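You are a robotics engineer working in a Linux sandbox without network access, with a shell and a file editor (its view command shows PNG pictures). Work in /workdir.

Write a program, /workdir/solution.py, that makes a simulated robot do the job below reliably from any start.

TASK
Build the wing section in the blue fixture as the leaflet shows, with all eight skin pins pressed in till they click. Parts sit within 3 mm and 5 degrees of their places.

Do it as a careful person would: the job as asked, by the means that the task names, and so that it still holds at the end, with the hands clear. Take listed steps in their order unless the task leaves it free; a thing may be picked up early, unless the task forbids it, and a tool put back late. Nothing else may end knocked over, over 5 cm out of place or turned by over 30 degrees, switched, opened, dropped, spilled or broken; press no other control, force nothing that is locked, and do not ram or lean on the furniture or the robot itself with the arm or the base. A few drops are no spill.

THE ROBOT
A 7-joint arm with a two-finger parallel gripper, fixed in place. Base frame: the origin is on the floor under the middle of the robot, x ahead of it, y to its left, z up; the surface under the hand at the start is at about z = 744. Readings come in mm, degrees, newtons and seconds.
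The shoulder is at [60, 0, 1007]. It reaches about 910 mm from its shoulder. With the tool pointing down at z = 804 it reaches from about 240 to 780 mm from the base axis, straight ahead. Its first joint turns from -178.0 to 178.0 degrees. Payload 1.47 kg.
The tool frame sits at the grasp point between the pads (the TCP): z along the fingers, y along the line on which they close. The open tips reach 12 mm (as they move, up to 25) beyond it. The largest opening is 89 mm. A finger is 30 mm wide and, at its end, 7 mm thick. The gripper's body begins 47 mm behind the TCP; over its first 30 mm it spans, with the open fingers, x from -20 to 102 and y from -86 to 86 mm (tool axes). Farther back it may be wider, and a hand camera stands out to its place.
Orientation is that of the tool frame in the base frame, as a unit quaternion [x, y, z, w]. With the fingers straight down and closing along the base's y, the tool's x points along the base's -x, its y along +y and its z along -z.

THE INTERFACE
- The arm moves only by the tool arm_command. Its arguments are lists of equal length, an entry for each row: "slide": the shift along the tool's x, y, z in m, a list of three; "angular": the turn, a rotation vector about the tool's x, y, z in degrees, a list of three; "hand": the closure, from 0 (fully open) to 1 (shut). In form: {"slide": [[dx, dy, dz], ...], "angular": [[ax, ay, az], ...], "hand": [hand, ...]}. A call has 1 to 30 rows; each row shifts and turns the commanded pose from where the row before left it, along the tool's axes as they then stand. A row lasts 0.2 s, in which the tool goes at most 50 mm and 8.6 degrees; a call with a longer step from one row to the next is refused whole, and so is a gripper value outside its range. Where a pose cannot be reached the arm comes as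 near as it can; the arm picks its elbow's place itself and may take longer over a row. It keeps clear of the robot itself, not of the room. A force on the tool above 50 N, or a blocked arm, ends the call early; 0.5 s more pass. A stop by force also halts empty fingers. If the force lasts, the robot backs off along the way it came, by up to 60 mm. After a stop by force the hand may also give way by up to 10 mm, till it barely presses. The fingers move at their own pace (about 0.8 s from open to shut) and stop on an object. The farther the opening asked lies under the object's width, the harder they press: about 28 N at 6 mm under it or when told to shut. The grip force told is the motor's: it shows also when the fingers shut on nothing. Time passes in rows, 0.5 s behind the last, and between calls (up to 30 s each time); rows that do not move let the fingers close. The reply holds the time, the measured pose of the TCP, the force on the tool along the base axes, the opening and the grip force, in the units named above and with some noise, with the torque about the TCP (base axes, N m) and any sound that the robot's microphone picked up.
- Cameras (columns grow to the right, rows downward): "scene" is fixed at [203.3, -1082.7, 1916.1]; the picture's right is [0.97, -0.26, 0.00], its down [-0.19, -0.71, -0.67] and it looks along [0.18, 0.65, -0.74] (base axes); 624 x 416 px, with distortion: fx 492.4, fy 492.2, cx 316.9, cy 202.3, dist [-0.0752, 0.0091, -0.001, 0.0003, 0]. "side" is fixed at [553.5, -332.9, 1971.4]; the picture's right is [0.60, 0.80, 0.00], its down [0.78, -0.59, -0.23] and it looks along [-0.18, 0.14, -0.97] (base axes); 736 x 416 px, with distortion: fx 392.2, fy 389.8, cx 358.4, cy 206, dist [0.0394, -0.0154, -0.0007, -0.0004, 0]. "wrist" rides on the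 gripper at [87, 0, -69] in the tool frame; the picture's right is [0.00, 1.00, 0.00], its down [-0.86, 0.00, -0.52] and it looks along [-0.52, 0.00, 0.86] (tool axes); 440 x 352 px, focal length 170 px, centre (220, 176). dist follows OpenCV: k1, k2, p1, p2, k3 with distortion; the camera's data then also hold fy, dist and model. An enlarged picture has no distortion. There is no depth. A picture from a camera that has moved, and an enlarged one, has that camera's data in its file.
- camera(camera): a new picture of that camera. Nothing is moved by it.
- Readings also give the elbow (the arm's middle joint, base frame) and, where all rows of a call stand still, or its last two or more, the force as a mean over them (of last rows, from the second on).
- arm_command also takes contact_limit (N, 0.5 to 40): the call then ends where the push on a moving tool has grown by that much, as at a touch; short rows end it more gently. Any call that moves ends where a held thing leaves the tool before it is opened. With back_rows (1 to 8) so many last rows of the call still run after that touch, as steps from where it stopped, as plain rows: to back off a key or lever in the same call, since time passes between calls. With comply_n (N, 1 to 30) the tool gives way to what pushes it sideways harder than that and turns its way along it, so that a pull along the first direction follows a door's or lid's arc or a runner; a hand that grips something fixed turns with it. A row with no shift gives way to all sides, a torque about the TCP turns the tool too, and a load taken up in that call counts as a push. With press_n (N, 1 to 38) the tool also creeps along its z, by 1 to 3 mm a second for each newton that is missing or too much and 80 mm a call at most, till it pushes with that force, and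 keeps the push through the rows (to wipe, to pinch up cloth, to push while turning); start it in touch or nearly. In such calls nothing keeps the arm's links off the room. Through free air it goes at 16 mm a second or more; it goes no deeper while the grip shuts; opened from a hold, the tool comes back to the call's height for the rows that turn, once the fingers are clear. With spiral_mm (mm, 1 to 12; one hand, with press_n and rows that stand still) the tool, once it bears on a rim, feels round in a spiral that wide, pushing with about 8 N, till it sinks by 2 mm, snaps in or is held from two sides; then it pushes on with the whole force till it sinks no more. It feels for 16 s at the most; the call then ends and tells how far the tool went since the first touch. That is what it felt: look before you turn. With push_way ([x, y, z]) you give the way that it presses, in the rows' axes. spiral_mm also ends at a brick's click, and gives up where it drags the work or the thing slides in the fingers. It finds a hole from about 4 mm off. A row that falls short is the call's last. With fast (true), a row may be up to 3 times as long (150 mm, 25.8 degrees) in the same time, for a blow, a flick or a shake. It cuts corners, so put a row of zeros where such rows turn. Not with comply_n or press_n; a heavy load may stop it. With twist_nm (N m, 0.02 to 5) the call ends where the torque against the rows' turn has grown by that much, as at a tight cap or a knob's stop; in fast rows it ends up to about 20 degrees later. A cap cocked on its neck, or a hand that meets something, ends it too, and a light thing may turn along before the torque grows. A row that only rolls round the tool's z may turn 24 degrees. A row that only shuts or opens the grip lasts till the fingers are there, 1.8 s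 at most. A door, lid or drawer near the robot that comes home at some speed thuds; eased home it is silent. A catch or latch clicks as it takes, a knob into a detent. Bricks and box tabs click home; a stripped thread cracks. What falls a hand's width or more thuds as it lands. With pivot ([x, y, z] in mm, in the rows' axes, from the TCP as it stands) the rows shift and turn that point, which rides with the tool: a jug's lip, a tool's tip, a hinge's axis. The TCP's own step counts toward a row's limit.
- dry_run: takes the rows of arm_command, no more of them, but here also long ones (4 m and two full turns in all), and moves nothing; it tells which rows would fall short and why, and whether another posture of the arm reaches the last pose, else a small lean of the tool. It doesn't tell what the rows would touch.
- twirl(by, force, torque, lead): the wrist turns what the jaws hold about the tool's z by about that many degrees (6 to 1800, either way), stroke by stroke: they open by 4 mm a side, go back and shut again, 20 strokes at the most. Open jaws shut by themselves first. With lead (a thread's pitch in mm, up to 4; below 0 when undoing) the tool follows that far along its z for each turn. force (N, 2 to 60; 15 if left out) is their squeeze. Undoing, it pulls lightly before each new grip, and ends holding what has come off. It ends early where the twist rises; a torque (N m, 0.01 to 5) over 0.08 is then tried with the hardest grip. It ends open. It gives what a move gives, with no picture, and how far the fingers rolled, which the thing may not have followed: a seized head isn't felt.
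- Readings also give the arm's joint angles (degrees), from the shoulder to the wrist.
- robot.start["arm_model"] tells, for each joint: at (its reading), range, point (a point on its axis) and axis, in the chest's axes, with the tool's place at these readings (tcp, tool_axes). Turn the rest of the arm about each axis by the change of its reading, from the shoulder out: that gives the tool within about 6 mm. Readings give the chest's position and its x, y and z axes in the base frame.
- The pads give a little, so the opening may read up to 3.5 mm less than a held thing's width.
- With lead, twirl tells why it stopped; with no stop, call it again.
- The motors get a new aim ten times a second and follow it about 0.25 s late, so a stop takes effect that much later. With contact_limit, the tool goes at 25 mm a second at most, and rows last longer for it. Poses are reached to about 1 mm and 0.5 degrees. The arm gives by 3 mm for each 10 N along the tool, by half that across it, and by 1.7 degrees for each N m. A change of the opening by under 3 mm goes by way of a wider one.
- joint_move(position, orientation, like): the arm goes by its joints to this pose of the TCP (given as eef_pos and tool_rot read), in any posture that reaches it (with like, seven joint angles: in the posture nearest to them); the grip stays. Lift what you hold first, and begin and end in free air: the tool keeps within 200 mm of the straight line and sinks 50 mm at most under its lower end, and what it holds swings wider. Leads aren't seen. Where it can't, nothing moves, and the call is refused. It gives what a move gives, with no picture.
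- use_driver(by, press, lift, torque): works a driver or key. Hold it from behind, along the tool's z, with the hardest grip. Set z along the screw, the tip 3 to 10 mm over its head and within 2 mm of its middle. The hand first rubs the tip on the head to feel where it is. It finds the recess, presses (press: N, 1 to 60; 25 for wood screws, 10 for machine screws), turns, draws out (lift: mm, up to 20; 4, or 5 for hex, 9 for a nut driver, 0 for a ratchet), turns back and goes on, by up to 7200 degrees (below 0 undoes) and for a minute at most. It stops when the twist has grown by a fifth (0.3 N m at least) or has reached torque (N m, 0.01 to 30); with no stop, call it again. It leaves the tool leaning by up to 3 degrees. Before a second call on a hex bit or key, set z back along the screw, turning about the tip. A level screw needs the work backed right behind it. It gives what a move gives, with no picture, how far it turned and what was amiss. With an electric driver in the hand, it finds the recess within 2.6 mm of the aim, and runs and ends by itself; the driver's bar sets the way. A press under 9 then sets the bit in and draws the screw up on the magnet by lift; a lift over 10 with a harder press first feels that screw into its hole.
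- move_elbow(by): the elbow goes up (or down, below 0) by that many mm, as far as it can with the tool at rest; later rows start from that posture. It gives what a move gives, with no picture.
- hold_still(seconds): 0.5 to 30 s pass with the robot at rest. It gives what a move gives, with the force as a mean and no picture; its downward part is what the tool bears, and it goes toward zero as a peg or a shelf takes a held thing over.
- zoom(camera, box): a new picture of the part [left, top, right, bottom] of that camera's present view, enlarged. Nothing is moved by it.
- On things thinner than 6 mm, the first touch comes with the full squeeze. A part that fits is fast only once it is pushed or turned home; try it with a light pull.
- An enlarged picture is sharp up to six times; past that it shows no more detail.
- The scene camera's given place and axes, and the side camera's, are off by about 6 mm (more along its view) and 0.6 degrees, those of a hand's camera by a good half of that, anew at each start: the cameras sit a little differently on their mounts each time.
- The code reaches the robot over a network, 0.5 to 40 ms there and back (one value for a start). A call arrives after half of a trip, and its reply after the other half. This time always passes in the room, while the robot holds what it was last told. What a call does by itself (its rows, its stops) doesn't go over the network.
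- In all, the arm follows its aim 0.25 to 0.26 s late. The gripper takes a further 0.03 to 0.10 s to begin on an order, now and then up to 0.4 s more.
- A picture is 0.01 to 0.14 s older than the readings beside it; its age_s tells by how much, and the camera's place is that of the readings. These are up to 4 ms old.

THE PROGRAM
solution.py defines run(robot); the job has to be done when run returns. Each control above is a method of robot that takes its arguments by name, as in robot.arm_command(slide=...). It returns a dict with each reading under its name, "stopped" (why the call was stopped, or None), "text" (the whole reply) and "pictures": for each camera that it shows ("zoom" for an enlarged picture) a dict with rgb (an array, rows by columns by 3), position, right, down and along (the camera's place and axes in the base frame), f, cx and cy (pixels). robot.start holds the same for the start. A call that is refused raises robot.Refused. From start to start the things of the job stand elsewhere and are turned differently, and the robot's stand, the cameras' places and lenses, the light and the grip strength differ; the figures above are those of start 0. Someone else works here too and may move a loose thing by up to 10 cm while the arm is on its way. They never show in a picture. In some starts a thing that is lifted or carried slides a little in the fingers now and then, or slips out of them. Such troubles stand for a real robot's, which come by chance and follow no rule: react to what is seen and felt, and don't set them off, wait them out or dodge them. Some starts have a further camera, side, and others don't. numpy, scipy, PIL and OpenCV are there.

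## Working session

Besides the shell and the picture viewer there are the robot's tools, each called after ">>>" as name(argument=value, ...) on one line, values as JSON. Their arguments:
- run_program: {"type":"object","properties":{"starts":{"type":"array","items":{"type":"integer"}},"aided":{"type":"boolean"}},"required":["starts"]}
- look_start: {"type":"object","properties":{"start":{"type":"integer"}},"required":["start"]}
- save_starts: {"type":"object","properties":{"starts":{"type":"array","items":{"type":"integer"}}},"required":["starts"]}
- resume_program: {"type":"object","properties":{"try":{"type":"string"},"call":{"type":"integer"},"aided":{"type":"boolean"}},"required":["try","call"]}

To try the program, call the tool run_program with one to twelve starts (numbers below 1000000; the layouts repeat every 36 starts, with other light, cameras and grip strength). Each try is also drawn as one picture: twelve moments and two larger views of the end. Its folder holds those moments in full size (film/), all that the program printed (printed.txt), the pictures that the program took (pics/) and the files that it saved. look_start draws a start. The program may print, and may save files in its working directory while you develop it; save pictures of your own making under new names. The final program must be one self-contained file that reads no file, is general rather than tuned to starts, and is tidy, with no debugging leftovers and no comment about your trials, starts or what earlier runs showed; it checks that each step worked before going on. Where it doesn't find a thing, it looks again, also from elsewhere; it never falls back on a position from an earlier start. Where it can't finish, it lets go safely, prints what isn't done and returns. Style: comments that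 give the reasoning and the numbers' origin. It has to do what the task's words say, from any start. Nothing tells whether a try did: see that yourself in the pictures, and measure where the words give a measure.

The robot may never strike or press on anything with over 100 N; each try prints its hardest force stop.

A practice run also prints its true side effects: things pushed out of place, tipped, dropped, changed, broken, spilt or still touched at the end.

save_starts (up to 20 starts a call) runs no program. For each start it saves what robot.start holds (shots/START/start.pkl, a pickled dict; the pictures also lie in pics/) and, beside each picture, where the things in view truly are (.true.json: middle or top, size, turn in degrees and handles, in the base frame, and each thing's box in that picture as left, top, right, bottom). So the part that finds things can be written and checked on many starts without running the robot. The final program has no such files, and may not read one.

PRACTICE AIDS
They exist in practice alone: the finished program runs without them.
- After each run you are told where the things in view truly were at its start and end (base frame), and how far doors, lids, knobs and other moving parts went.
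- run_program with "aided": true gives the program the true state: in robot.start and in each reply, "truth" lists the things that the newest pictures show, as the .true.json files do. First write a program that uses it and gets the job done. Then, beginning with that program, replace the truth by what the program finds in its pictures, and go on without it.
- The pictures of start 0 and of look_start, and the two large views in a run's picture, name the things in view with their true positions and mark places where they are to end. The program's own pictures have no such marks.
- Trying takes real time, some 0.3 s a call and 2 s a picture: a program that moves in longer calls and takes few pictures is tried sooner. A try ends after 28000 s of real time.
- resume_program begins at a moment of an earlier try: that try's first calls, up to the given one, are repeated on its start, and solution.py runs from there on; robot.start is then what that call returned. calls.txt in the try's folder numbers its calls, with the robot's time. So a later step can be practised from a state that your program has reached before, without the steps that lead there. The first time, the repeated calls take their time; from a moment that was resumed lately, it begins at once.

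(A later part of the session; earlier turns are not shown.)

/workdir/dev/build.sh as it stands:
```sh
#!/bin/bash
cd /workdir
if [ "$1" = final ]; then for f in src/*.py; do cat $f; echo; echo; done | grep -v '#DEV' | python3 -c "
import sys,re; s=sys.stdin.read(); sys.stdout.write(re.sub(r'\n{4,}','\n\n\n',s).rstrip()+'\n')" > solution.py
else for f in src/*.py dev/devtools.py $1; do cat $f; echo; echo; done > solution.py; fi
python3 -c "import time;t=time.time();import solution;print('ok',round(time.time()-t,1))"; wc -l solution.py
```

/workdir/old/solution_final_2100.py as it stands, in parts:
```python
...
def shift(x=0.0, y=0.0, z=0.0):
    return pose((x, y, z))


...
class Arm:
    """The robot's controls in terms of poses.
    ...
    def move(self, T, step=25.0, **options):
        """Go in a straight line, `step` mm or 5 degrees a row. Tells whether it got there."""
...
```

View /workdir/runs/042_start481/film.png

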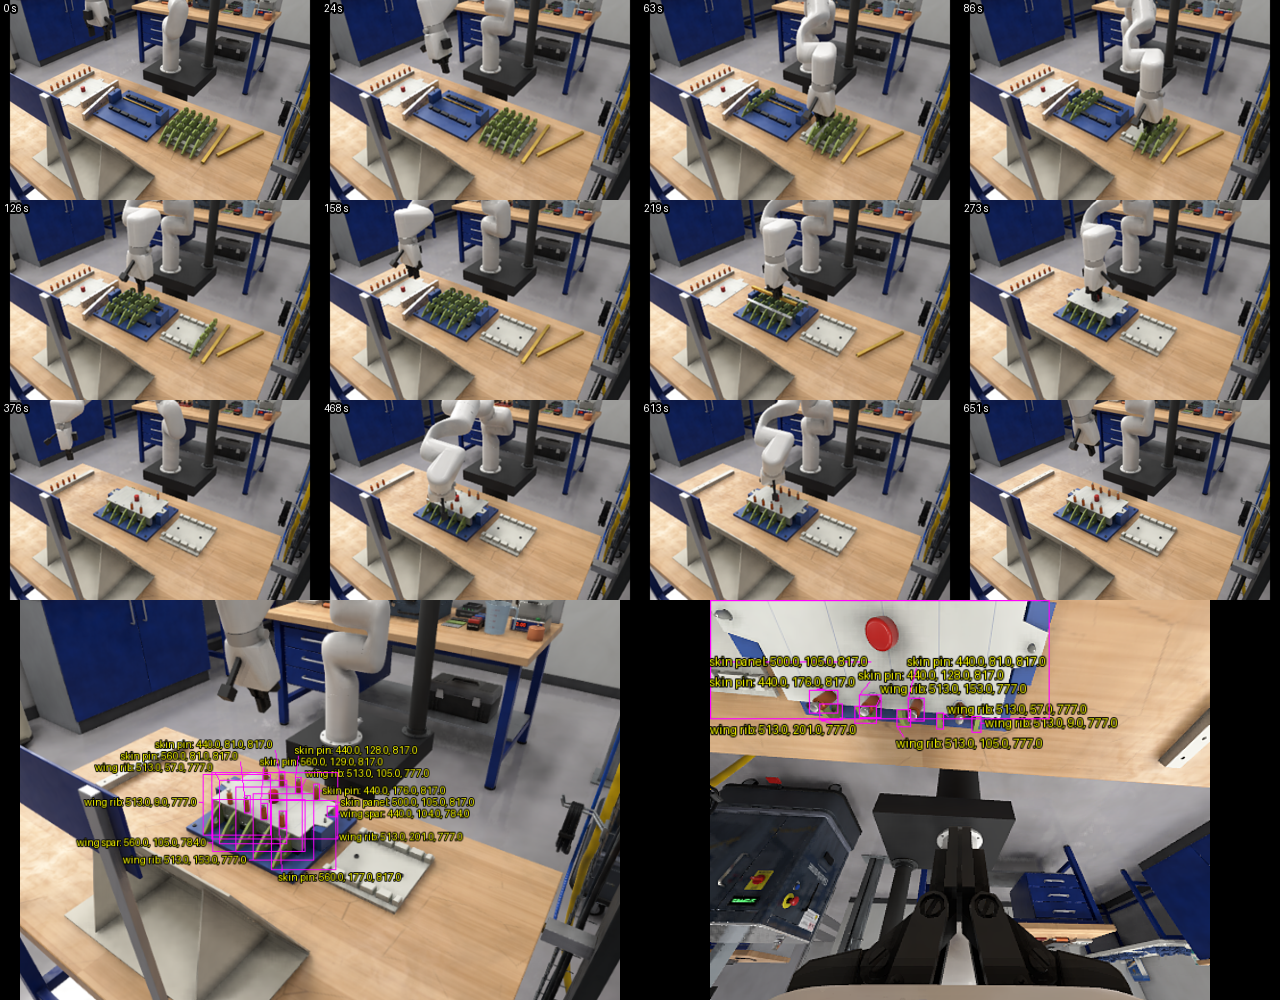

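```bash
cd /workdir && awk '{d=$2-p; p=$2; if ($2>270) printf "%s:%s(%s,%.1f) ", $1,$2,substr($4,1,3),d}' runs/042_start481/calls.txt | fold -w 220; echo; cat dev/devtools.py | head -120
```

```text
219:271.0(arm,1.4) 220:273.2(arm,2.2) 221:273.2(zoo,0.0) 222:274.4(arm,1.2) 223:275.7(arm,1.3) 224:276.6(arm,0.9) 225:277.7(arm,1.1) 226:279.0(joi,1.3) 227:279.0(zoo,0.0) 228:281.6(joi,2.6) 229:282.7(arm,1.1) 230:282.7(z
oo,0.0) 231:283.9(arm,1.2) 232:286.8(arm,2.9) 233:287.9(arm,1.1) 234:287.9(zoo,0.0) 235:289.0(arm,1.1) 236:289.9(arm,0.9) 237:292.6(arm,2.7) 238:294.0(arm,1.4) 239:295.7(joi,1.7) 240:295.7(zoo,0.0) 241:298.2(arm,2.5) 242
:300.1(arm,1.9) 243:302.2(arm,2.1) 244:303.8(arm,1.6) 245:304.7(arm,0.9) 246:306.0(arm,1.3) 247:306.9(arm,0.9) 248:308.0(arm,1.1) 249:309.4(joi,1.4) 250:309.4(zoo,0.0) 251:312.4(joi,3.0) 252:314.2(arm,1.8) 253:314.2(zoo,
0.0) 254:315.5(arm,1.3) 255:318.4(arm,2.9) 256:319.4(arm,1.0) 257:319.5(zoo,0.1) 258:320.6(arm,1.1) 259:321.5(arm,0.9) 260:324.1(arm,2.6) 261:325.5(arm,1.4) 262:327.9(joi,2.4) 263:327.9(zoo,0.0) 264:330.6(arm,2.7) 265:33
2.5(arm,1.9) 266:334.4(arm,1.9) 267:336.0(arm,1.6) 268:337.7(arm,1.7) 269:339.0(arm,1.3) 270:339.9(arm,0.9) 271:340.8(arm,0.9) 272:342.1(joi,1.3) 273:342.1(zoo,0.0) 274:345.3(joi,3.2) 275:347.1(arm,1.8) 276:347.1(zoo,0.0
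) 277:348.1(arm,1.0) 278:351.0(arm,2.9) 279:352.1(arm,1.1) 280:352.1(zoo,0.0) 281:353.3(arm,1.2) 282:354.0(arm,0.7) 283:356.7(arm,2.7) 284:358.0(arm,1.3) 285:360.4(joi,2.4) 286:360.4(zoo,0.0) 287:363.7(arm,3.3) 288:365.7
(arm,2.0) 289:367.6(arm,1.9) 290:368.9(arm,1.3) 291:370.2(arm,1.3) 292:371.4(arm,1.2) 293:372.4(arm,1.0) 294:373.7(joi,1.3) 295:373.7(zoo,0.0) 296:376.0(joi,2.3) 297:377.1(arm,1.1) 298:377.1(zoo,0.0) 299:378.2(arm,1.1) 3
00:381.2(arm,3.0) 301:382.5(arm,1.3) 302:382.5(zoo,0.0) 303:383.6(arm,1.1) 304:384.5(arm,0.9) 305:387.2(arm,2.7) 306:388.6(arm,1.4) 307:390.1(joi,1.5) 308:390.1(zoo,0.0) 309:392.7(arm,2.6) 310:394.6(arm,1.9) 311:396.4(ar
m,1.8) 312:398.1(arm,1.7) 313:399.1(arm,1.0) 314:400.4(arm,1.3) 315:401.2(arm,0.8) 316:402.1(arm,0.9) 317:403.5(joi,1.4) 318:403.5(zoo,0.0) 319:405.8(joi,2.3) 320:406.9(arm,1.1) 321:406.9(zoo,0.0) 322:408.1(arm,1.2) 323:
411.1(arm,3.0) 324:412.2(arm,1.1) 325:412.2(zoo,0.0) 326:413.4(arm,1.2) 327:414.1(arm,0.7) 328:417.2(arm,3.1) 329:418.3(arm,1.1) 330:419.6(arm,1.3) 331:420.8(arm,1.2) 332:421.9(arm,1.1) 333:424.6(joi,2.7) 334:424.6(zoo,0
.0) 335:426.6(joi,2.0) 336:426.6(zoo,0.0) 337:429.2(joi,2.6) 338:429.2(zoo,0.0) 339:431.4(joi,2.2) 340:431.4(zoo,0.0) 341:437.2(joi,5.8) 342:437.2(zoo,0.0) 343:440.0(joi,2.8) 344:440.0(zoo,0.0) 345:443.1(joi,3.1) 346:443
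.1(zoo,0.0) 347:445.4(joi,2.3) 348:445.4(zoo,0.0) 349:450.0(joi,4.6) 350:451.1(arm,1.1) 351:451.1(zoo,0.0) 352:452.1(arm,1.0) 353:454.9(arm,2.8) 354:456.2(arm,1.3) 355:457.3(arm,1.1) 356:457.3(zoo,0.0) 357:458.5(arm,1.2)
 358:459.2(arm,0.7) 359:459.9(arm,0.7) 360:461.2(arm,1.3) 361:465.3(joi,4.1) 362:465.3(zoo,0.0) 363:467.9(arm,2.6) 364:469.9(arm,2.0) 365:470.0(zoo,0.1) 366:471.2(arm,1.2) 367:472.5(arm,1.3) 368:473.4(arm,0.9) 369:474.3(
arm,0.9) 370:476.0(joi,1.7) 371:476.0(zoo,0.0) 372:477.7(joi,1.7) 373:479.7(arm,2.0) 374:481.6(arm,1.9) 375:483.3(arm,1.7) 376:484.9(joi,1.6) 377:485.0(zoo,0.1) 378:487.0(joi,2.0) 379:488.1(arm,1.1) 380:488.1(zoo,0.0) 38
1:489.3(arm,1.2) 382:492.2(arm,2.9) 383:493.3(arm,1.1) 384:493.3(zoo,0.0) 385:494.5(arm,1.2) 386:495.4(arm,0.9) 387:498.1(arm,2.7) 388:499.4(arm,1.3) 389:501.0(joi,1.6) 390:501.0(zoo,0.0) 391:503.5(arm,2.5) 392:505.4(arm
,1.9) 393:507.5(arm,2.1) 394:508.9(arm,1.4) 395:509.8(arm,0.9) 396:511.1(arm,1.3) 397:512.1(arm,1.0) 398:513.4(arm,1.3) 399:514.7(joi,1.3) 400:514.7(zoo,0.0) 401:517.5(joi,2.8) 402:519.3(arm,1.8) 403:519.3(zoo,0.0) 404:5
20.5(arm,1.2) 405:523.4(arm,2.9) 406:524.3(arm,0.9) 407:524.3(zoo,0.0) 408:525.5(arm,1.2) 409:526.4(arm,0.9) 410:529.1(arm,2.7) 411:530.5(arm,1.4) 412:531.9(joi,1.4) 413:531.9(zoo,0.0) 414:534.4(arm,2.5) 415:536.4(arm,2.
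0) 416:538.3(arm,1.9) 417:539.6(arm,1.3) 418:540.9(arm,1.3) 419:542.0(arm,1.1) 420:543.1(arm,1.1) 421:544.5(joi,1.4) 422:544.5(zoo,0.0) 423:547.0(joi,2.5) 424:548.8(arm,1.8) 425:548.9(zoo,0.1) 426:550.2(arm,1.3) 427:553.
1(arm,2.9) 428:554.2(arm,1.1) 429:554.2(zoo,0.0) 430:555.3(arm,1.1) 431:556.0(arm,0.7) 432:558.8(arm,2.8) 433:560.1(arm,1.3) 434:562.1(joi,2.0) 435:564.0(arm,1.9) 436:565.3(arm,1.3) 437:566.0(arm,0.7) 438:566.9(arm,0.9) 
439:568.9(joi,2.0) 440:568.9(zoo,0.0) 441:570.9(joi,2.0) 442:570.9(zoo,0.0) 443:573.1(joi,2.2) 444:573.1(zoo,0.0) 445:575.3(joi,2.2) 446:575.3(zoo,0.0) 447:581.0(joi,5.7) 448:581.0(zoo,0.0) 449:583.0(joi,2.0) 450:583.0(z
oo,0.0) 451:585.1(joi,2.1) 452:585.1(zoo,0.0) 453:587.2(joi,2.1) 454:587.2(zoo,0.0) 455:591.5(joi,4.3) 456:592.6(arm,1.1) 457:592.6(zoo,0.0) 458:593.7(arm,1.1) 459:596.6(arm,2.9) 460:597.8(arm,1.2) 461:599.1(arm,1.3) 462
:599.1(zoo,0.0) 463:600.2(arm,1.1) 464:601.1(arm,0.9) 465:602.1(arm,1.0) 466:603.0(arm,0.9) 467:607.0(joi,4.0) 468:607.0(zoo,0.0) 469:609.4(arm,2.4) 470:611.2(arm,1.8) 471:611.2(zoo,0.0) 472:612.5(arm,1.3) 473:612.5(zoo,
0.0) 474:613.4(arm,0.9) 475:615.4(arm,2.0) 476:615.4(zoo,0.0) 477:616.5(arm,1.1) 478:618.0(arm,1.5) 479:618.9(arm,0.9) 480:619.8(arm,0.9) 481:621.2(joi,1.4) 482:621.2(zoo,0.0) 483:622.9(joi,1.7) 484:624.9(arm,2.0) 485:62
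6.8(arm,1.9) 486:627.4(arm,0.6) 487:629.2(joi,1.8) 488:630.7(joi,1.5) 489:630.8(zoo,0.1) 490:632.5(joi,1.7) 491:632.5(zoo,0.0) 492:634.3(joi,1.8) 493:634.3(zoo,0.0) 494:635.8(joi,1.5) 495:635.8(zoo,0.0) 496:637.4(joi,1.6
) 497:637.4(zoo,0.0) 498:639.7(joi,2.3) 499:639.7(zoo,0.0) 500:642.1(joi,2.4) 501:642.1(zoo,0.0) 502:644.4(joi,2.3) 503:644.4(zoo,0.0) 504:646.8(joi,2.4) 505:646.8(zoo,0.0) 506:650.6(arm,3.8) 
# ---- dev only
import pickle,re
np.set_printoptions(suppress=True,linewidth=220,precision=2)
DEV=dict(t=0,n=0,f=None,pics=[])
def devlog(*a):
    s=re.sub(r'[ ()\[\]]+|\.(?=[,\]])',' ',' '.join(('%.2f'%x if isinstance(x,float) else str(x)) for x in a).replace('np.float64','').replace('array','')).replace(' ,',',')
    if DEV.get('echo'): print(s); return
    if DEV['f'] is None: DEV['f']=open('log.txt','w')
    DEV['f'].write('%.1f %s\n'%(DEV['t'],s)); DEV['f'].flush()
def devnote(arm,r):
    DEV['t']=r['time_s']; DEV['truth']=r.get('truth')
    skip=('time_s','eef_pos','tool_rot','contact_force','wrist_torque','finger_gap','gripper_force','joint angles','elbow','chest position','chest axes',"joints allow a turn about the tool's z of",'mean force','stops so far')
    ex=[l for l in r['text'].split('\n') if l.split(':')[0] not in skip and 'as much as was asked' not in l]
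    if ex: devlog('   TEXT',ex)
def devpic(scene,view,shot):
    DEV['n']+=1
    if scene.fixture is not None:
        pickle.dump(dict(t=DEV['t'],shot={k:v for k,v in shot.items() if k!='rgb'},T=view.T,tool=view.tool,gap=scene.arm.gap,cast=view.cast,fixture=scene.fixture,rack=scene.rack,bar=scene.bar,stand=scene.stand,
          parts=[(p.kind.name,p.T,p.seat is not None,p is scene.held) for p in scene.parts],grip=scene.grip,mount=scene.mount,eye=scene.eye,bias=scene.bias,n=DEV['n']),open('views.pkl','ab'))
def devtruth(job,part,T=None):
    T=part.T if T is None else T
    L=[t for t in DEV.get('truth') or [] if t['name'].split()[-1].replace('panel','skin')==part.kind.name]
    if L:
        c=apply(T,{'rib':(11.3,0,25),'spar':(0,0,18),'stringer':(0,0,0),'skin':(0,0,14.5),'pin':(0,0,11.5)}[part.kind.name])
        t=min(L,key=lambda t:norm(t['centre']-c)); devlog('      truth-est',T[:3,:3].T@(t['centre']-c),t['yaw'],t['tilt'])
def devgrasp(job,g):
    direct=g.purpose=='seat'
    F=inv(job.scene.fixture); d=offset(g.grip.T,g.grip.start)
    devlog('plan' if direct else str(g.purpose).upper(), g.part.kind.name, apply(F,g.part.T[:3,3]).round(), 'grip', g.grip.T[:3,3].round(), 'z', g.grip.T[:3,2].round(1), 'w', g.grip.width, 'roll', round(norm(d[3:])), 'slant', round(float(slant(-g.above(0)[:3,2]))), 'open', round(g.opening), 'cost', float(g.cost), *(() if direct or g.goal is None else ('drag' if g.grip.drag else 'carry', apply(F,g.goal[:3,3]).round())))
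DROP=dict(p={},most={},n={},last=None,limit=3200)
def devstop(job,kind):
    if DEV['t']>DROP['limit']: print('DEV TIME LIMIT'); return True
    names=[k.name for k in STEPS]
    return DROP['last'] and names.index(kind.name)>names.index(DROP['last'])
def devdrop(job,where,route=None):
    if 'rng' not in DROP: DROP['rng']=np.random.default_rng(int(abs(np.sum(job.robot.start['pictures']['wrist']['rgb'].astype(np.int64))))+DROP.get('salt',0))
    part=job.scene.held
    if part is None or part.kind.name not in DROP['p']: return
    name=part.kind.name
    if DROP['n'].get(name,0)>=DROP['most'].get(name,1): return
    if id(part) in DROP.setdefault('done',[]) or DROP['rng'].random()>DROP['p'][name]*(dict(lift=.3,socket=0,glide=.8,travel=.8)[where] if name=='pin' else 0.6 if where=='lift' else 1): return
    arm=job.arm; DROP['n'][name]=DROP['n'].get(name,0)+1; DROP['done'].append(id(part))
    if where=='socket': return
    if where=='glide': arm.move(pose(route*DROP['rng'].uniform(0,1))@arm.aim,step=30)
    elif route:
        s=DROP['rng'].uniform(.05,1); q=arm.joints+s*(route[0][1]-arm.joints); T=arm.forward(q)[0]; arm.swing(T,q)
    if name in DROP.get('roll',()):
        P=arm.T@job.scene.grip; arm.move(P@turn('x',DROP['rng'].choice([-35,35]))@inv(P)@arm.aim)
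    devlog('DROP',part.kind.name,where,apply(inv(job.scene.fixture),(arm.T@job.scene.grip)[:3,3]).round())
    arm.fingers(job.width+DROP['rng'].uniform(3,8)); arm.wait(0.5); arm.fingers(0); job.check_hold(); raise Setback('injected drop: still held')
def devraise():
    import traceback; traceback.print_exc(file=__import__('sys').stdout)
```

View /workdir/pics/pins042.png

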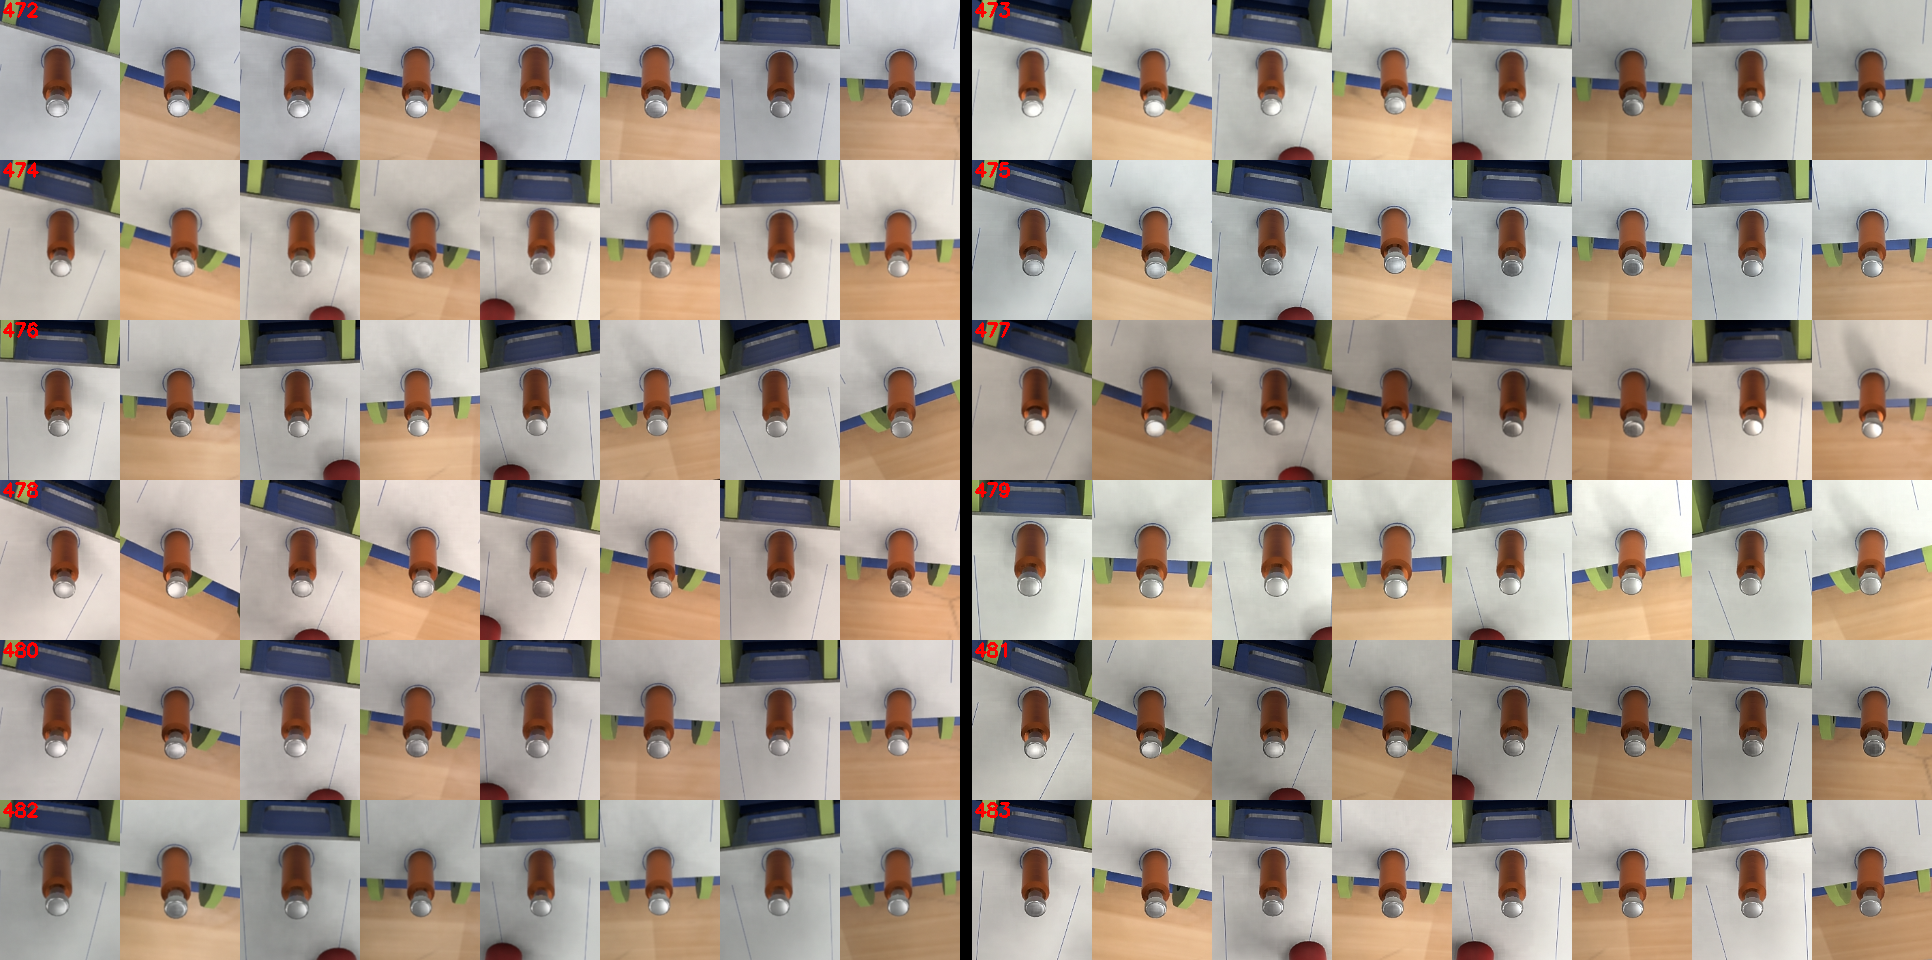

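```bash
cd /workdir && ls runs/042_start481/pics | grep png | tail -16 | tr '\n' ' '; cat > solution.py <<'EOF'
def run(robot):
    print(robot.start["text"])
EOF
python3 - <<'EOF'
import cv2,glob,numpy as np
fs=sorted(glob.glob('/workdir/runs/042_start481/pics/*_zoom.png'))[-15:-7]
ims=[]
for f in fs:
    im=cv2.imread(f); im=cv2.resize(im,(440,352)); cv2.putText(im,f.split('/')[-1],(4,20),0,.6,(0,0,255),2); ims.append(im)
cv2.imwrite('/workdir/pics/s2.png',np.vstack([np.hstack(ims[:4]),np.hstack(ims[4:])]))
EOF
```

```text
505_zoom.png 510_zoom.png 516_zoom.png 519_zoom.png 522_zoom.png 525_zoom.png 531_zoom.png 538_zoom.png 540_zoom.png 542_zoom.png 544_zoom.png 546_zoom.png 548_zoom.png 550_zoom.png 552_zoom.png 555_zoom.png 
```

>>> resume_program(try="042_start481", call=486, aided=true)

```text
start 481: the program ran to its end; ended at 627 s after 0 calls; force stops 1, the hardest at 50 N; side effects: wing pin is still touched; picture: runs/043_start481/film.png
truly, at the start (base frame, mm): wing rib middle [502.0, 438.0, 773.0], turned -90.0 degrees; wing rib middle [502.0, 404.0, 773.0], turned -90.0 degrees; wing rib middle [502.0, 370.0, 773.0], turned -90.0 degrees; wing rib middle [502.0, 336.0, 773.0], turned -90.0 degrees; wing rib middle [502.0, 302.0, 773.0], turned -90.0 degrees; wing spar middle [560.0, -74.0, 758.0], turned 12.0 degrees; stringer middle [486.0, 484.0, 746.0], turned 0.0 degrees; wing spar middle [500.0, -129.0, 758.0], turned 0.0 degrees; stringer middle [438.0, 565.0, 746.0], turned 154.0 degrees; skin panel middle [522.0, -239.0, 754.0], turned 4.0 degrees; skin pin middle [374.0, -352.0, 771.0], turned 0.0 degrees; skin pin middle [410.0, -352.0, 771.0], turned 0.0 degrees; skin pin middle [446.0, -352.0, 771.0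], turned 0.0 degrees; skin pin middle [482.0, -352.0, 771.0], turned 0.0 degrees; skin pin middle [518.0, -352.0, 771.0], turned 0.0 degrees; skin pin middle [554.0, -352.0, 771.0], turned 0.0 degrees
truly, at the end (base frame, mm): wing rib middle [513.0, 201.0, 777.0], turned -90.0 degrees; wing rib middle [513.0, 153.0, 777.0], turned -90.0 degrees; wing rib middle [513.0, 105.0, 777.0], turned -90.0 degrees; wing rib middle [513.0, 57.0, 777.0], turned -90.0 degrees; wing rib middle [513.0, 9.0, 777.0], turned -90.0 degrees; wing spar middle [440.0, 104.0, 784.0], turned 90.0 degrees; stringer middle [520.0, 105.0, 796.0], turned 90.0 degrees; wing spar middle [560.0, 105.0, 784.0], turned 90.0 degrees; stringer middle [480.0, 105.0, 796.0], turned -90.0 degrees; skin panel middle [500.0, 105.0, 817.0], turned 90.0 degrees; skin pin middle [560.0, 129.0, 817.0], turned 45.0 degrees; skin pin middle [560.0, 177.0, 817.0], turned 45.0 degrees; skin pin middle [440.0, 176.0, 817.0], turned 90.0 degrees; skin pin middle [440.0, 128.0, 817.0], turned 45.0 degrees; skin pin middle [560.0, 81.0, 817.0], turned 121.0 degrees; skin pin middle [440.0, 81.0, 817.0], turned 45.0 degrees
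time_s: 627.4
eef_pos: [442.7, 33.5, 866.9]
tool_rot: [0.924, 0.383, 0.0, 0.0]
contact_force: [-0.4, -0.1, 1.7]
wrist_torque: [0.02, 0.01, 0.01]
finger_gap: 0.0
gripper_force: 20.1
joint angles: [6.1, -7.5, -1.1, 143.2, -0.1, 44.3, -40.0]
elbow: [73.2, 0.4, 1304.3]
joints allow a turn about the tool's z of: [220.0, -140.0]
chest position: [-0.0, -0.1, 1007.0]
chest axes: [[1.0, 0.0, 0.0], [0.0, 1.0, 0.0], [0.0, 0.0, 1.0]]
heard: snap
stops so far: 1, the hardest at 50 N
stopped in row 1: the force on the tool passed its limit at 50 N (the readings are from after the stop); the commanded pose is now the measured one
```

```bash
cd /workdir && cp old/solution_final_2100.py solution.py
```

```text
(no output)
```

View /workdir/pics/s2.png

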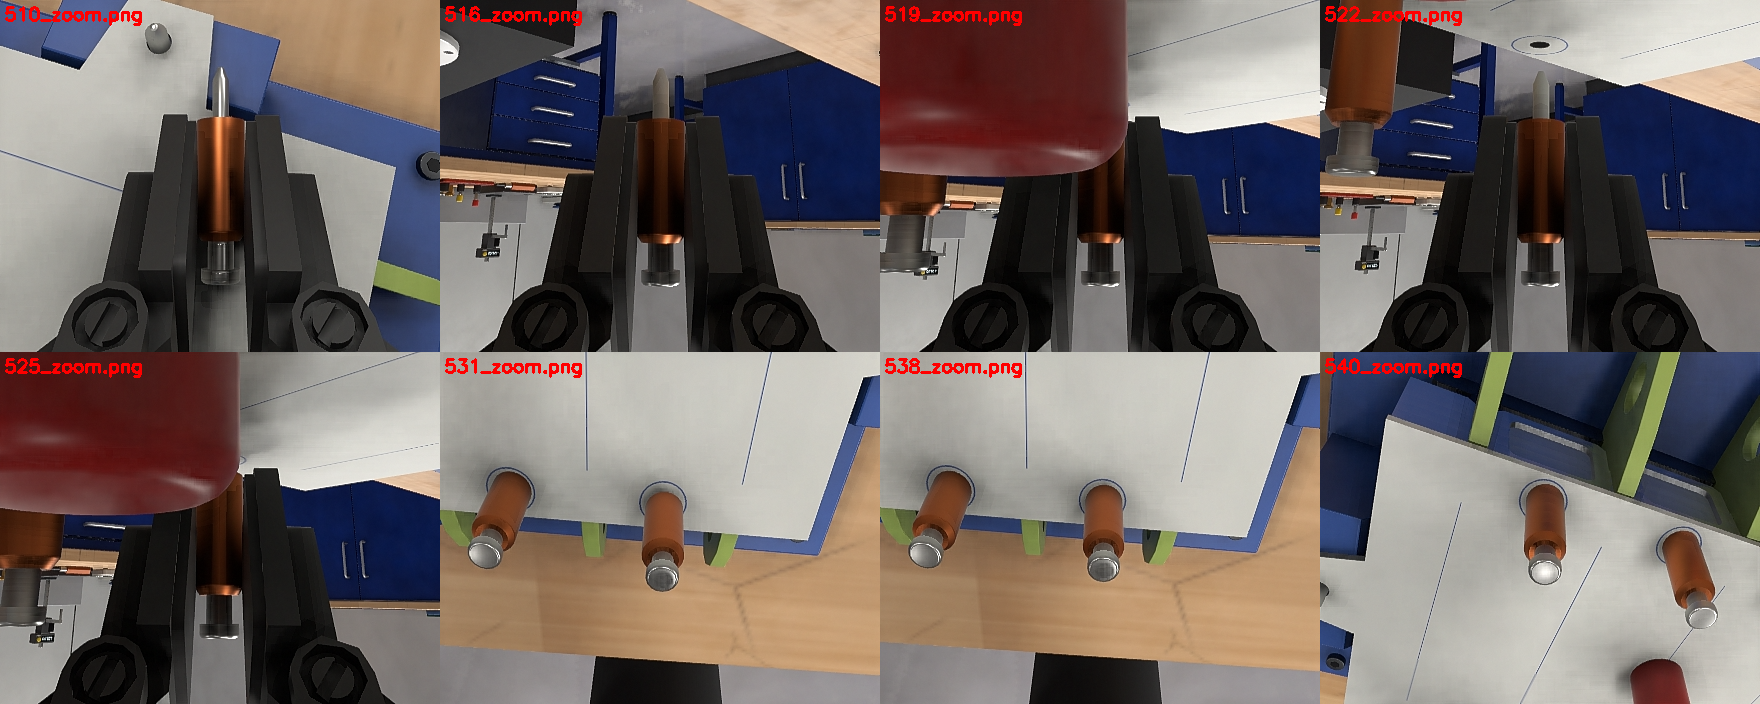

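```bash
cd /workdir && cmp solution.py old/solution_final_2100.py && echo restored; grep -l "passed its limit" runs/*/log.txt 2>/dev/null | wc -l; grep -H -B2 "passed its limit" runs/0[23-4]*/log.txt 2>/dev/null | cut -c1-230 | tail -40; echo; grep -h -A1 " press " runs/0[2-4]*/log.txt | grep " press " | wc -l;  grep -h " press " runs/0[3-4]*/log.txt runs/02[5-9]*/log.txt | cut -c1-120 | tail -40; grep -n "arm.move(\|arm.rise(" src/60_job.py src/50_scene.py
```

```text
restored
4
runs/020_start196/log.txt-316.8 glide -19.7 249.22 -0. 530.80
runs/020_start196/log.txt-319.2 DROP pin glide -35. -249. 32  
runs/020_start196/log.txt:322.9  TEXT 'stopped in row 6: the force on the tool passed its limit at 50 N the readings are from after the stop ; the commanded pose is now the measured one' 
runs/020_start196/log.txt:322.9 SETBACK stopped on the way: stopped in row 6: the force on the tool passed its limit at 50 N the readings are from after the stop ; the commanded pose is now the measured one
--
runs/020_start198/log.txt-379.7 glide -70.93 250.14 -0. 549.95
runs/020_start198/log.txt-382.2 DROP pin glide 26. -238. 31  
runs/020_start198/log.txt:385.8  TEXT 'stopped in row 5: the force on the tool passed its limit at 52 N the readings are from after the stop ; the commanded pose is now the measured one' 
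runs/020_start198/log.txt:385.8 SETBACK stopped on the way: stopped in row 5: the force on the tool passed its limit at 52 N the readings are from after the stop ; the commanded pose is now the measured one
--
runs/025_start221/log.txt-537.0 seated pin 0.19 -0.04 4.11 0.62 -0.21 -0. 0.80
runs/025_start221/log.txt-537.0  truth-est 0.2 0.31 0.07 0.00 1
runs/025_start221/log.txt:542.4  TEXT 'heard: snap', 'stopped in row 9: the force on the tool passed its limit at 50 N the readings are from after the stop ; the commanded pose is now the measured one' 
--
runs/032_start396/log.txt-90.0 hold 0.2 -0.11 -0.13 0.05 0.04 -0.02 0.86
runs/032_start396/log.txt-90.0  truth-est 1. 0.27 -0.36 -90.00 0
runs/032_start396/log.txt:92.2  TEXT 'stopped in row 6: the force on the tool passed its limit at 50 N the readings are from after the stop ; the commanded pose is now the measured one' 

46
464.2 press -0.26 0.95 3.45 -0.11 0.04 0.06 -3.7 -4.8 11.8 False
350.0 press 1.98 0.7 0.89 0. 0. -0.06 0.2 -0.4 0.9 True
307.5 press 0.18 -0.21 0.33 0. -0.16 0.19 -0.7 0. 2.9 True
315.0 press -0.06 0.1 0.71 0. -0.16 0.09 0.2 1. 0.6 True
322.4 press -0.21 -0.33 3.51 0.08 -0.08 0.23 -0.9 -0.3 0.7 True
329.8 press -0.08 0.74 1.53 0. -0.16 0.15 0. 0.3 1.7 True
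324.4 press 2.06 0.96 2.53 -0.18 0.42 -0.02 -2.5 0.2 13.1 False
240.6 press 0.93 0.52 0.85 -0.16 -0. 0.18 -3.5 -0.4 11.9 False
438.7 press 0.76 0.86 1.38 -0.11 -0.04 0.05 -5. -1.5 14.1 False
553.5 press 0.89 0.74 3.74 -0.13 0.32 0.05 -2.5 -0.3 11.8 False
279.1 press -0.11 -0.68 1.87 0. -0. 0.11 -3.5 -3.1 10. False
351.2 press 0.71 -0.16 -0.28 0.02 0.26 -0.1 -3.2 -4. 14.8 False
533.4 press 1.06 1.84 -1.11 -0.49 0.16 0.11 -3.6 -1.8 13.2 False
413.6 press 0.9 -1.07 3.37 -0.06 0.15 0.14 0.5 0. 0.3 True
371.6 press 1.14 0.27 0.62 -0.11 0.34 -0.14 0.4 -0.4 0. True
541.0 press 1.34 -0.49 3.32 0.11 0.23 -0.14 0.5 0.3 1.7 True
736.0 press 1.25 0.32 1.17 0.11 -0.11 -0.25 0. 1.6 0.6 True
780.7 press 0.73 0.15 1.08 -0.17 -0.19 0.13 -0.7 -0.3 0.1 True
542.4 press 2.18 -1.75 4.1 0.33 0.49 -0.08 0.2 -0.2 1.4 True
759.9 press 0.38 0.39 3.22 -0.3 0.12 0.08 -0.8 -0.3 1.1 True
301.2 press 0.65 0.07 -0.81 0. 0.16 -0.1 0.7 -0.2 -0.2 True
308.4 press -0.03 0.32 -1.75 0. 0.16 -0.07 0. -0.6 1.1 True
622.7 press 1.49 -1.23 0.92 0.11 -0.34 -0.01 0.1 0.5 1.3 True
411.4 press 0.8 0.35 1.72 0.02 0.26 -0.27 -2.3 -3.2 11.4 False
176.7 press 0.31 0.89 2.22 0. -0. 0.07 -5.5 -0.9 9.6 False
771.1 press 0.69 0.44 1.41 -0.15 0.06 0.19 -5.6 0.2 14.6 False
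781.2 press 0.86 0.55 1.33 -0.24 0.27 -0.07 -3.1 -0.6 11.6 False
472.4 press 1.46 -0.46 0.52 -0.09 0.21 -0.04 -2.8 -1.4 12.7 False
539.3 press 1.12 0.99 0.85 -0.08 0.08 0.08 -2.4 -2.4 11.4 False
579.1 press 1.3 1.72 0.98 -0.4 0.08 0.08 -1.9 -1.1 10.8 False
379.4 press 1.16 0.61 0.86 -0.19 0.17 0.16 -5.2 0.4 15. False
229.9 press 0.36 0.74 2.89 0.08 0.08 -0.08 -5.1 -1.2 10.3 False
660.6 press 0.63 1.7 1.02 -0.11 -0.04 -0.04 -4. 2.8 16.5 False
594.2 press 1.16 -2.07 3.76 0.34 0.23 -0.09 -1.7 1.9 12.6 False
src/60_job.py:392:            arm.move(grasp.above(60))
src/60_job.py:393:            free = all(arm.move(grasp.above(distance), step=10, contact_limit=TOUCH) for distance in (grasp.run_up, 0))
src/60_job.py:398:                arm.move(grasp.above(-grip.sink), step=1, contact_limit=3)
src/60_job.py:418:                    arm.move(grasp.above(distance))
src/60_job.py:424:        arm.move(pose(15 * grasp.up) @ arm.aim, step=8)
src/60_job.py:428:        arm.rise(self.climb(arm.aim))
src/60_job.py:435:        arm.rise(8, step=8)
src/60_job.py:446:        if not arm.move(pose(move) @ arm.aim, step=30):
src/60_job.py:453:            arm.move(pose(grasp.goal[:3, 3] - part.T[:3, 3] + (0, 0, 1)) @ arm.aim, step=5, contact_limit=15)
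src/60_job.py:457:            if arm.move(shift(z=12) @ grasp.goal @ inv(scene.grip), step=12, contact_limit=TOUCH):
src/60_job.py:458:                arm.rise(-25, step=3, contact_limit=4)
src/60_job.py:503:            arm.move(shift(z=kind.lead + 7) @ home, step=12, contact_limit=TOUCH)  # it may slip and stand in the fingers' way
src/60_job.py:505:            arm.move(shift(z=short or -4) @ home, step=4, contact_limit=TOUCH)
src/60_job.py:511:                    arm.move(shift(z=-8) @ home, step=2, contact_limit=14)
src/60_job.py:522:            arm.move(shift(z=kind.lead + 7) @ home, step=6)
src/60_job.py:531:        arm.move(pose(30 * way_up(arm.aim)) @ arm.aim, step=8)
src/60_job.py:532:        arm.rise(max(15, scene.fixture[2, 3] + 130 - hand_points(arm.aim, arm.gap)[:, 2].min()))
src/60_job.py:544:        arm.move(shift(z=8) @ T, step=12, contact_limit=TOUCH)
src/60_job.py:545:        arm.move(shift(z=floor - point[2] - 0.3 * force - 1) @ T, step=3, contact_limit=force)
src/60_job.py:548:        arm.move(shift(z=70) @ T, step=15)
src/60_job.py:595:                arm.rise(self.climb(arm.aim))
src/60_job.py:600:            arm.rise(-200, step=10, contact_limit=4)  # never let go in the air
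src/60_job.py:674:        self.arm.rise(80, contact_limit=15)
```

```bash
cd /workdir && python3 - <<'EOF'
p='src/60_job.py'; s=open(p).read()
old="""        arm.move(shift(z=70) @ T, step=15)
        return height
"""
new="""        for _ in range(3):  # a pin may snap home so late that the jolt stops the hand on its way back
            if arm.move(shift(z=70) @ T, step=15):
                break
        return height
"""
assert s.count(old)==1; open(p,'w').write(s.replace(old,new))
EOF
dev/build.sh final && cp solution.py old/solution_final_2230.py && diff old/solution_final_2100.py solution.py
cat >> solution.py <<'EOF'


def run(robot):
    arm = Arm(robot)
    print(arm.move(shift(z=66) @ arm.aim, step=15), arm.T[:3, 3], arm.force, arm.stopped)
EOF
```

```text
ok 0.7
1970 solution.py
1829c1829,1831
<         arm.move(shift(z=70) @ T, step=15)
---
>         for _ in range(3):  # a pin may snap home so late that the jolt stops the hand on its way back
>             if arm.move(shift(z=70) @ T, step=15):
>                 break
```

>>> resume_program(try="042_start481", call=486, aided=true)

```text
start 481: the program ran to its end; ended at 629 s after 1 calls; force stops 1, the hardest at 50 N; side effects: none; picture: runs/044_start481/film.png
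truly, at the start (base frame, mm): wing rib middle [502.0, 438.0, 773.0], turned -90.0 degrees; wing rib middle [502.0, 404.0, 773.0], turned -90.0 degrees; wing rib middle [502.0, 370.0, 773.0], turned -90.0 degrees; wing rib middle [502.0, 336.0, 773.0], turned -90.0 degrees; wing rib middle [502.0, 302.0, 773.0], turned -90.0 degrees; wing spar middle [560.0, -74.0, 758.0], turned 12.0 degrees; stringer middle [486.0, 484.0, 746.0], turned 0.0 degrees; wing spar middle [500.0, -129.0, 758.0], turned 0.0 degrees; stringer middle [438.0, 565.0, 746.0], turned 154.0 degrees; skin panel middle [522.0, -239.0, 754.0], turned 4.0 degrees; skin pin middle [374.0, -352.0, 771.0], turned 0.0 degrees; skin pin middle [410.0, -352.0, 771.0], turned 0.0 degrees; skin pin middle [446.0, -352.0, 771.0], turned 0.0 degrees; skin pin middle [482.0, -352.0, 771.0], turned 0.0 degrees; skin pin middle [518.0, -352.0, 771.0], turned 0.0 degrees; skin pin middle [554.0, -352.0, 771.0], turned 0.0 degrees
truly, at the end (base frame, mm): wing rib middle [513.0, 201.0, 777.0], turned -90.0 degrees; wing rib middle [513.0, 153.0, 777.0], turned -90.0 degrees; wing rib middle [513.0, 105.0, 777.0], turned -90.0 degrees; wing rib middle [513.0, 57.0, 777.0], turned -90.0 degrees; wing rib middle [513.0, 9.0, 777.0], turned -90.0 degrees; wing spar middle [440.0, 104.0, 784.0], turned 90.0 degrees; wing spar middle [560.0, 105.0, 784.0], turned 90.0 degrees; skin panel middle [500.0, 105.0, 817.0], turned 90.0 degrees; skin pin middle [560.0, 129.0, 817.0], turned 45.0 degrees; skin pin middle [560.0, 177.0, 817.0], turned 45.0 degrees; skin pin middle [440.0, 176.0, 817.0], turned 90.0 degrees; skin pin middle [440.0, 128.0, 817.0], turned 45.0 degrees; skin pin middle [560.0, 81.0, 817.0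], turned 121.0 degrees; skin pin middle [440.0, 81.0, 817.0], turned 45.0 degrees; skin pin middle [561.0, 33.0, 817.0], turned 45.0 degrees; skin pin middle [440.0, 33.0, 817.0], turned 142.0 degrees
True [442.6  33.5 932.1] [ 1.1 -0.7 -0.3] None
```

```bash
cd /workdir && cp old/solution_final_2230.py solution.py && tail -12 solution.py
```

```text
                for kind in STEPS if seated.count(kind) < len(kind.seats)]


def run(robot):
    job = Job(robot)
    try:
        job.build()
    except Exception as why:  # whatever it is, the hand must not be left holding something over the work
        print(f"Stopping: {why}")
    job.leave()
    undone = job.undone()
    print("Not in place: " + ", ".join(undone) if undone else "The wing section is built and all eight pins are home.")
```

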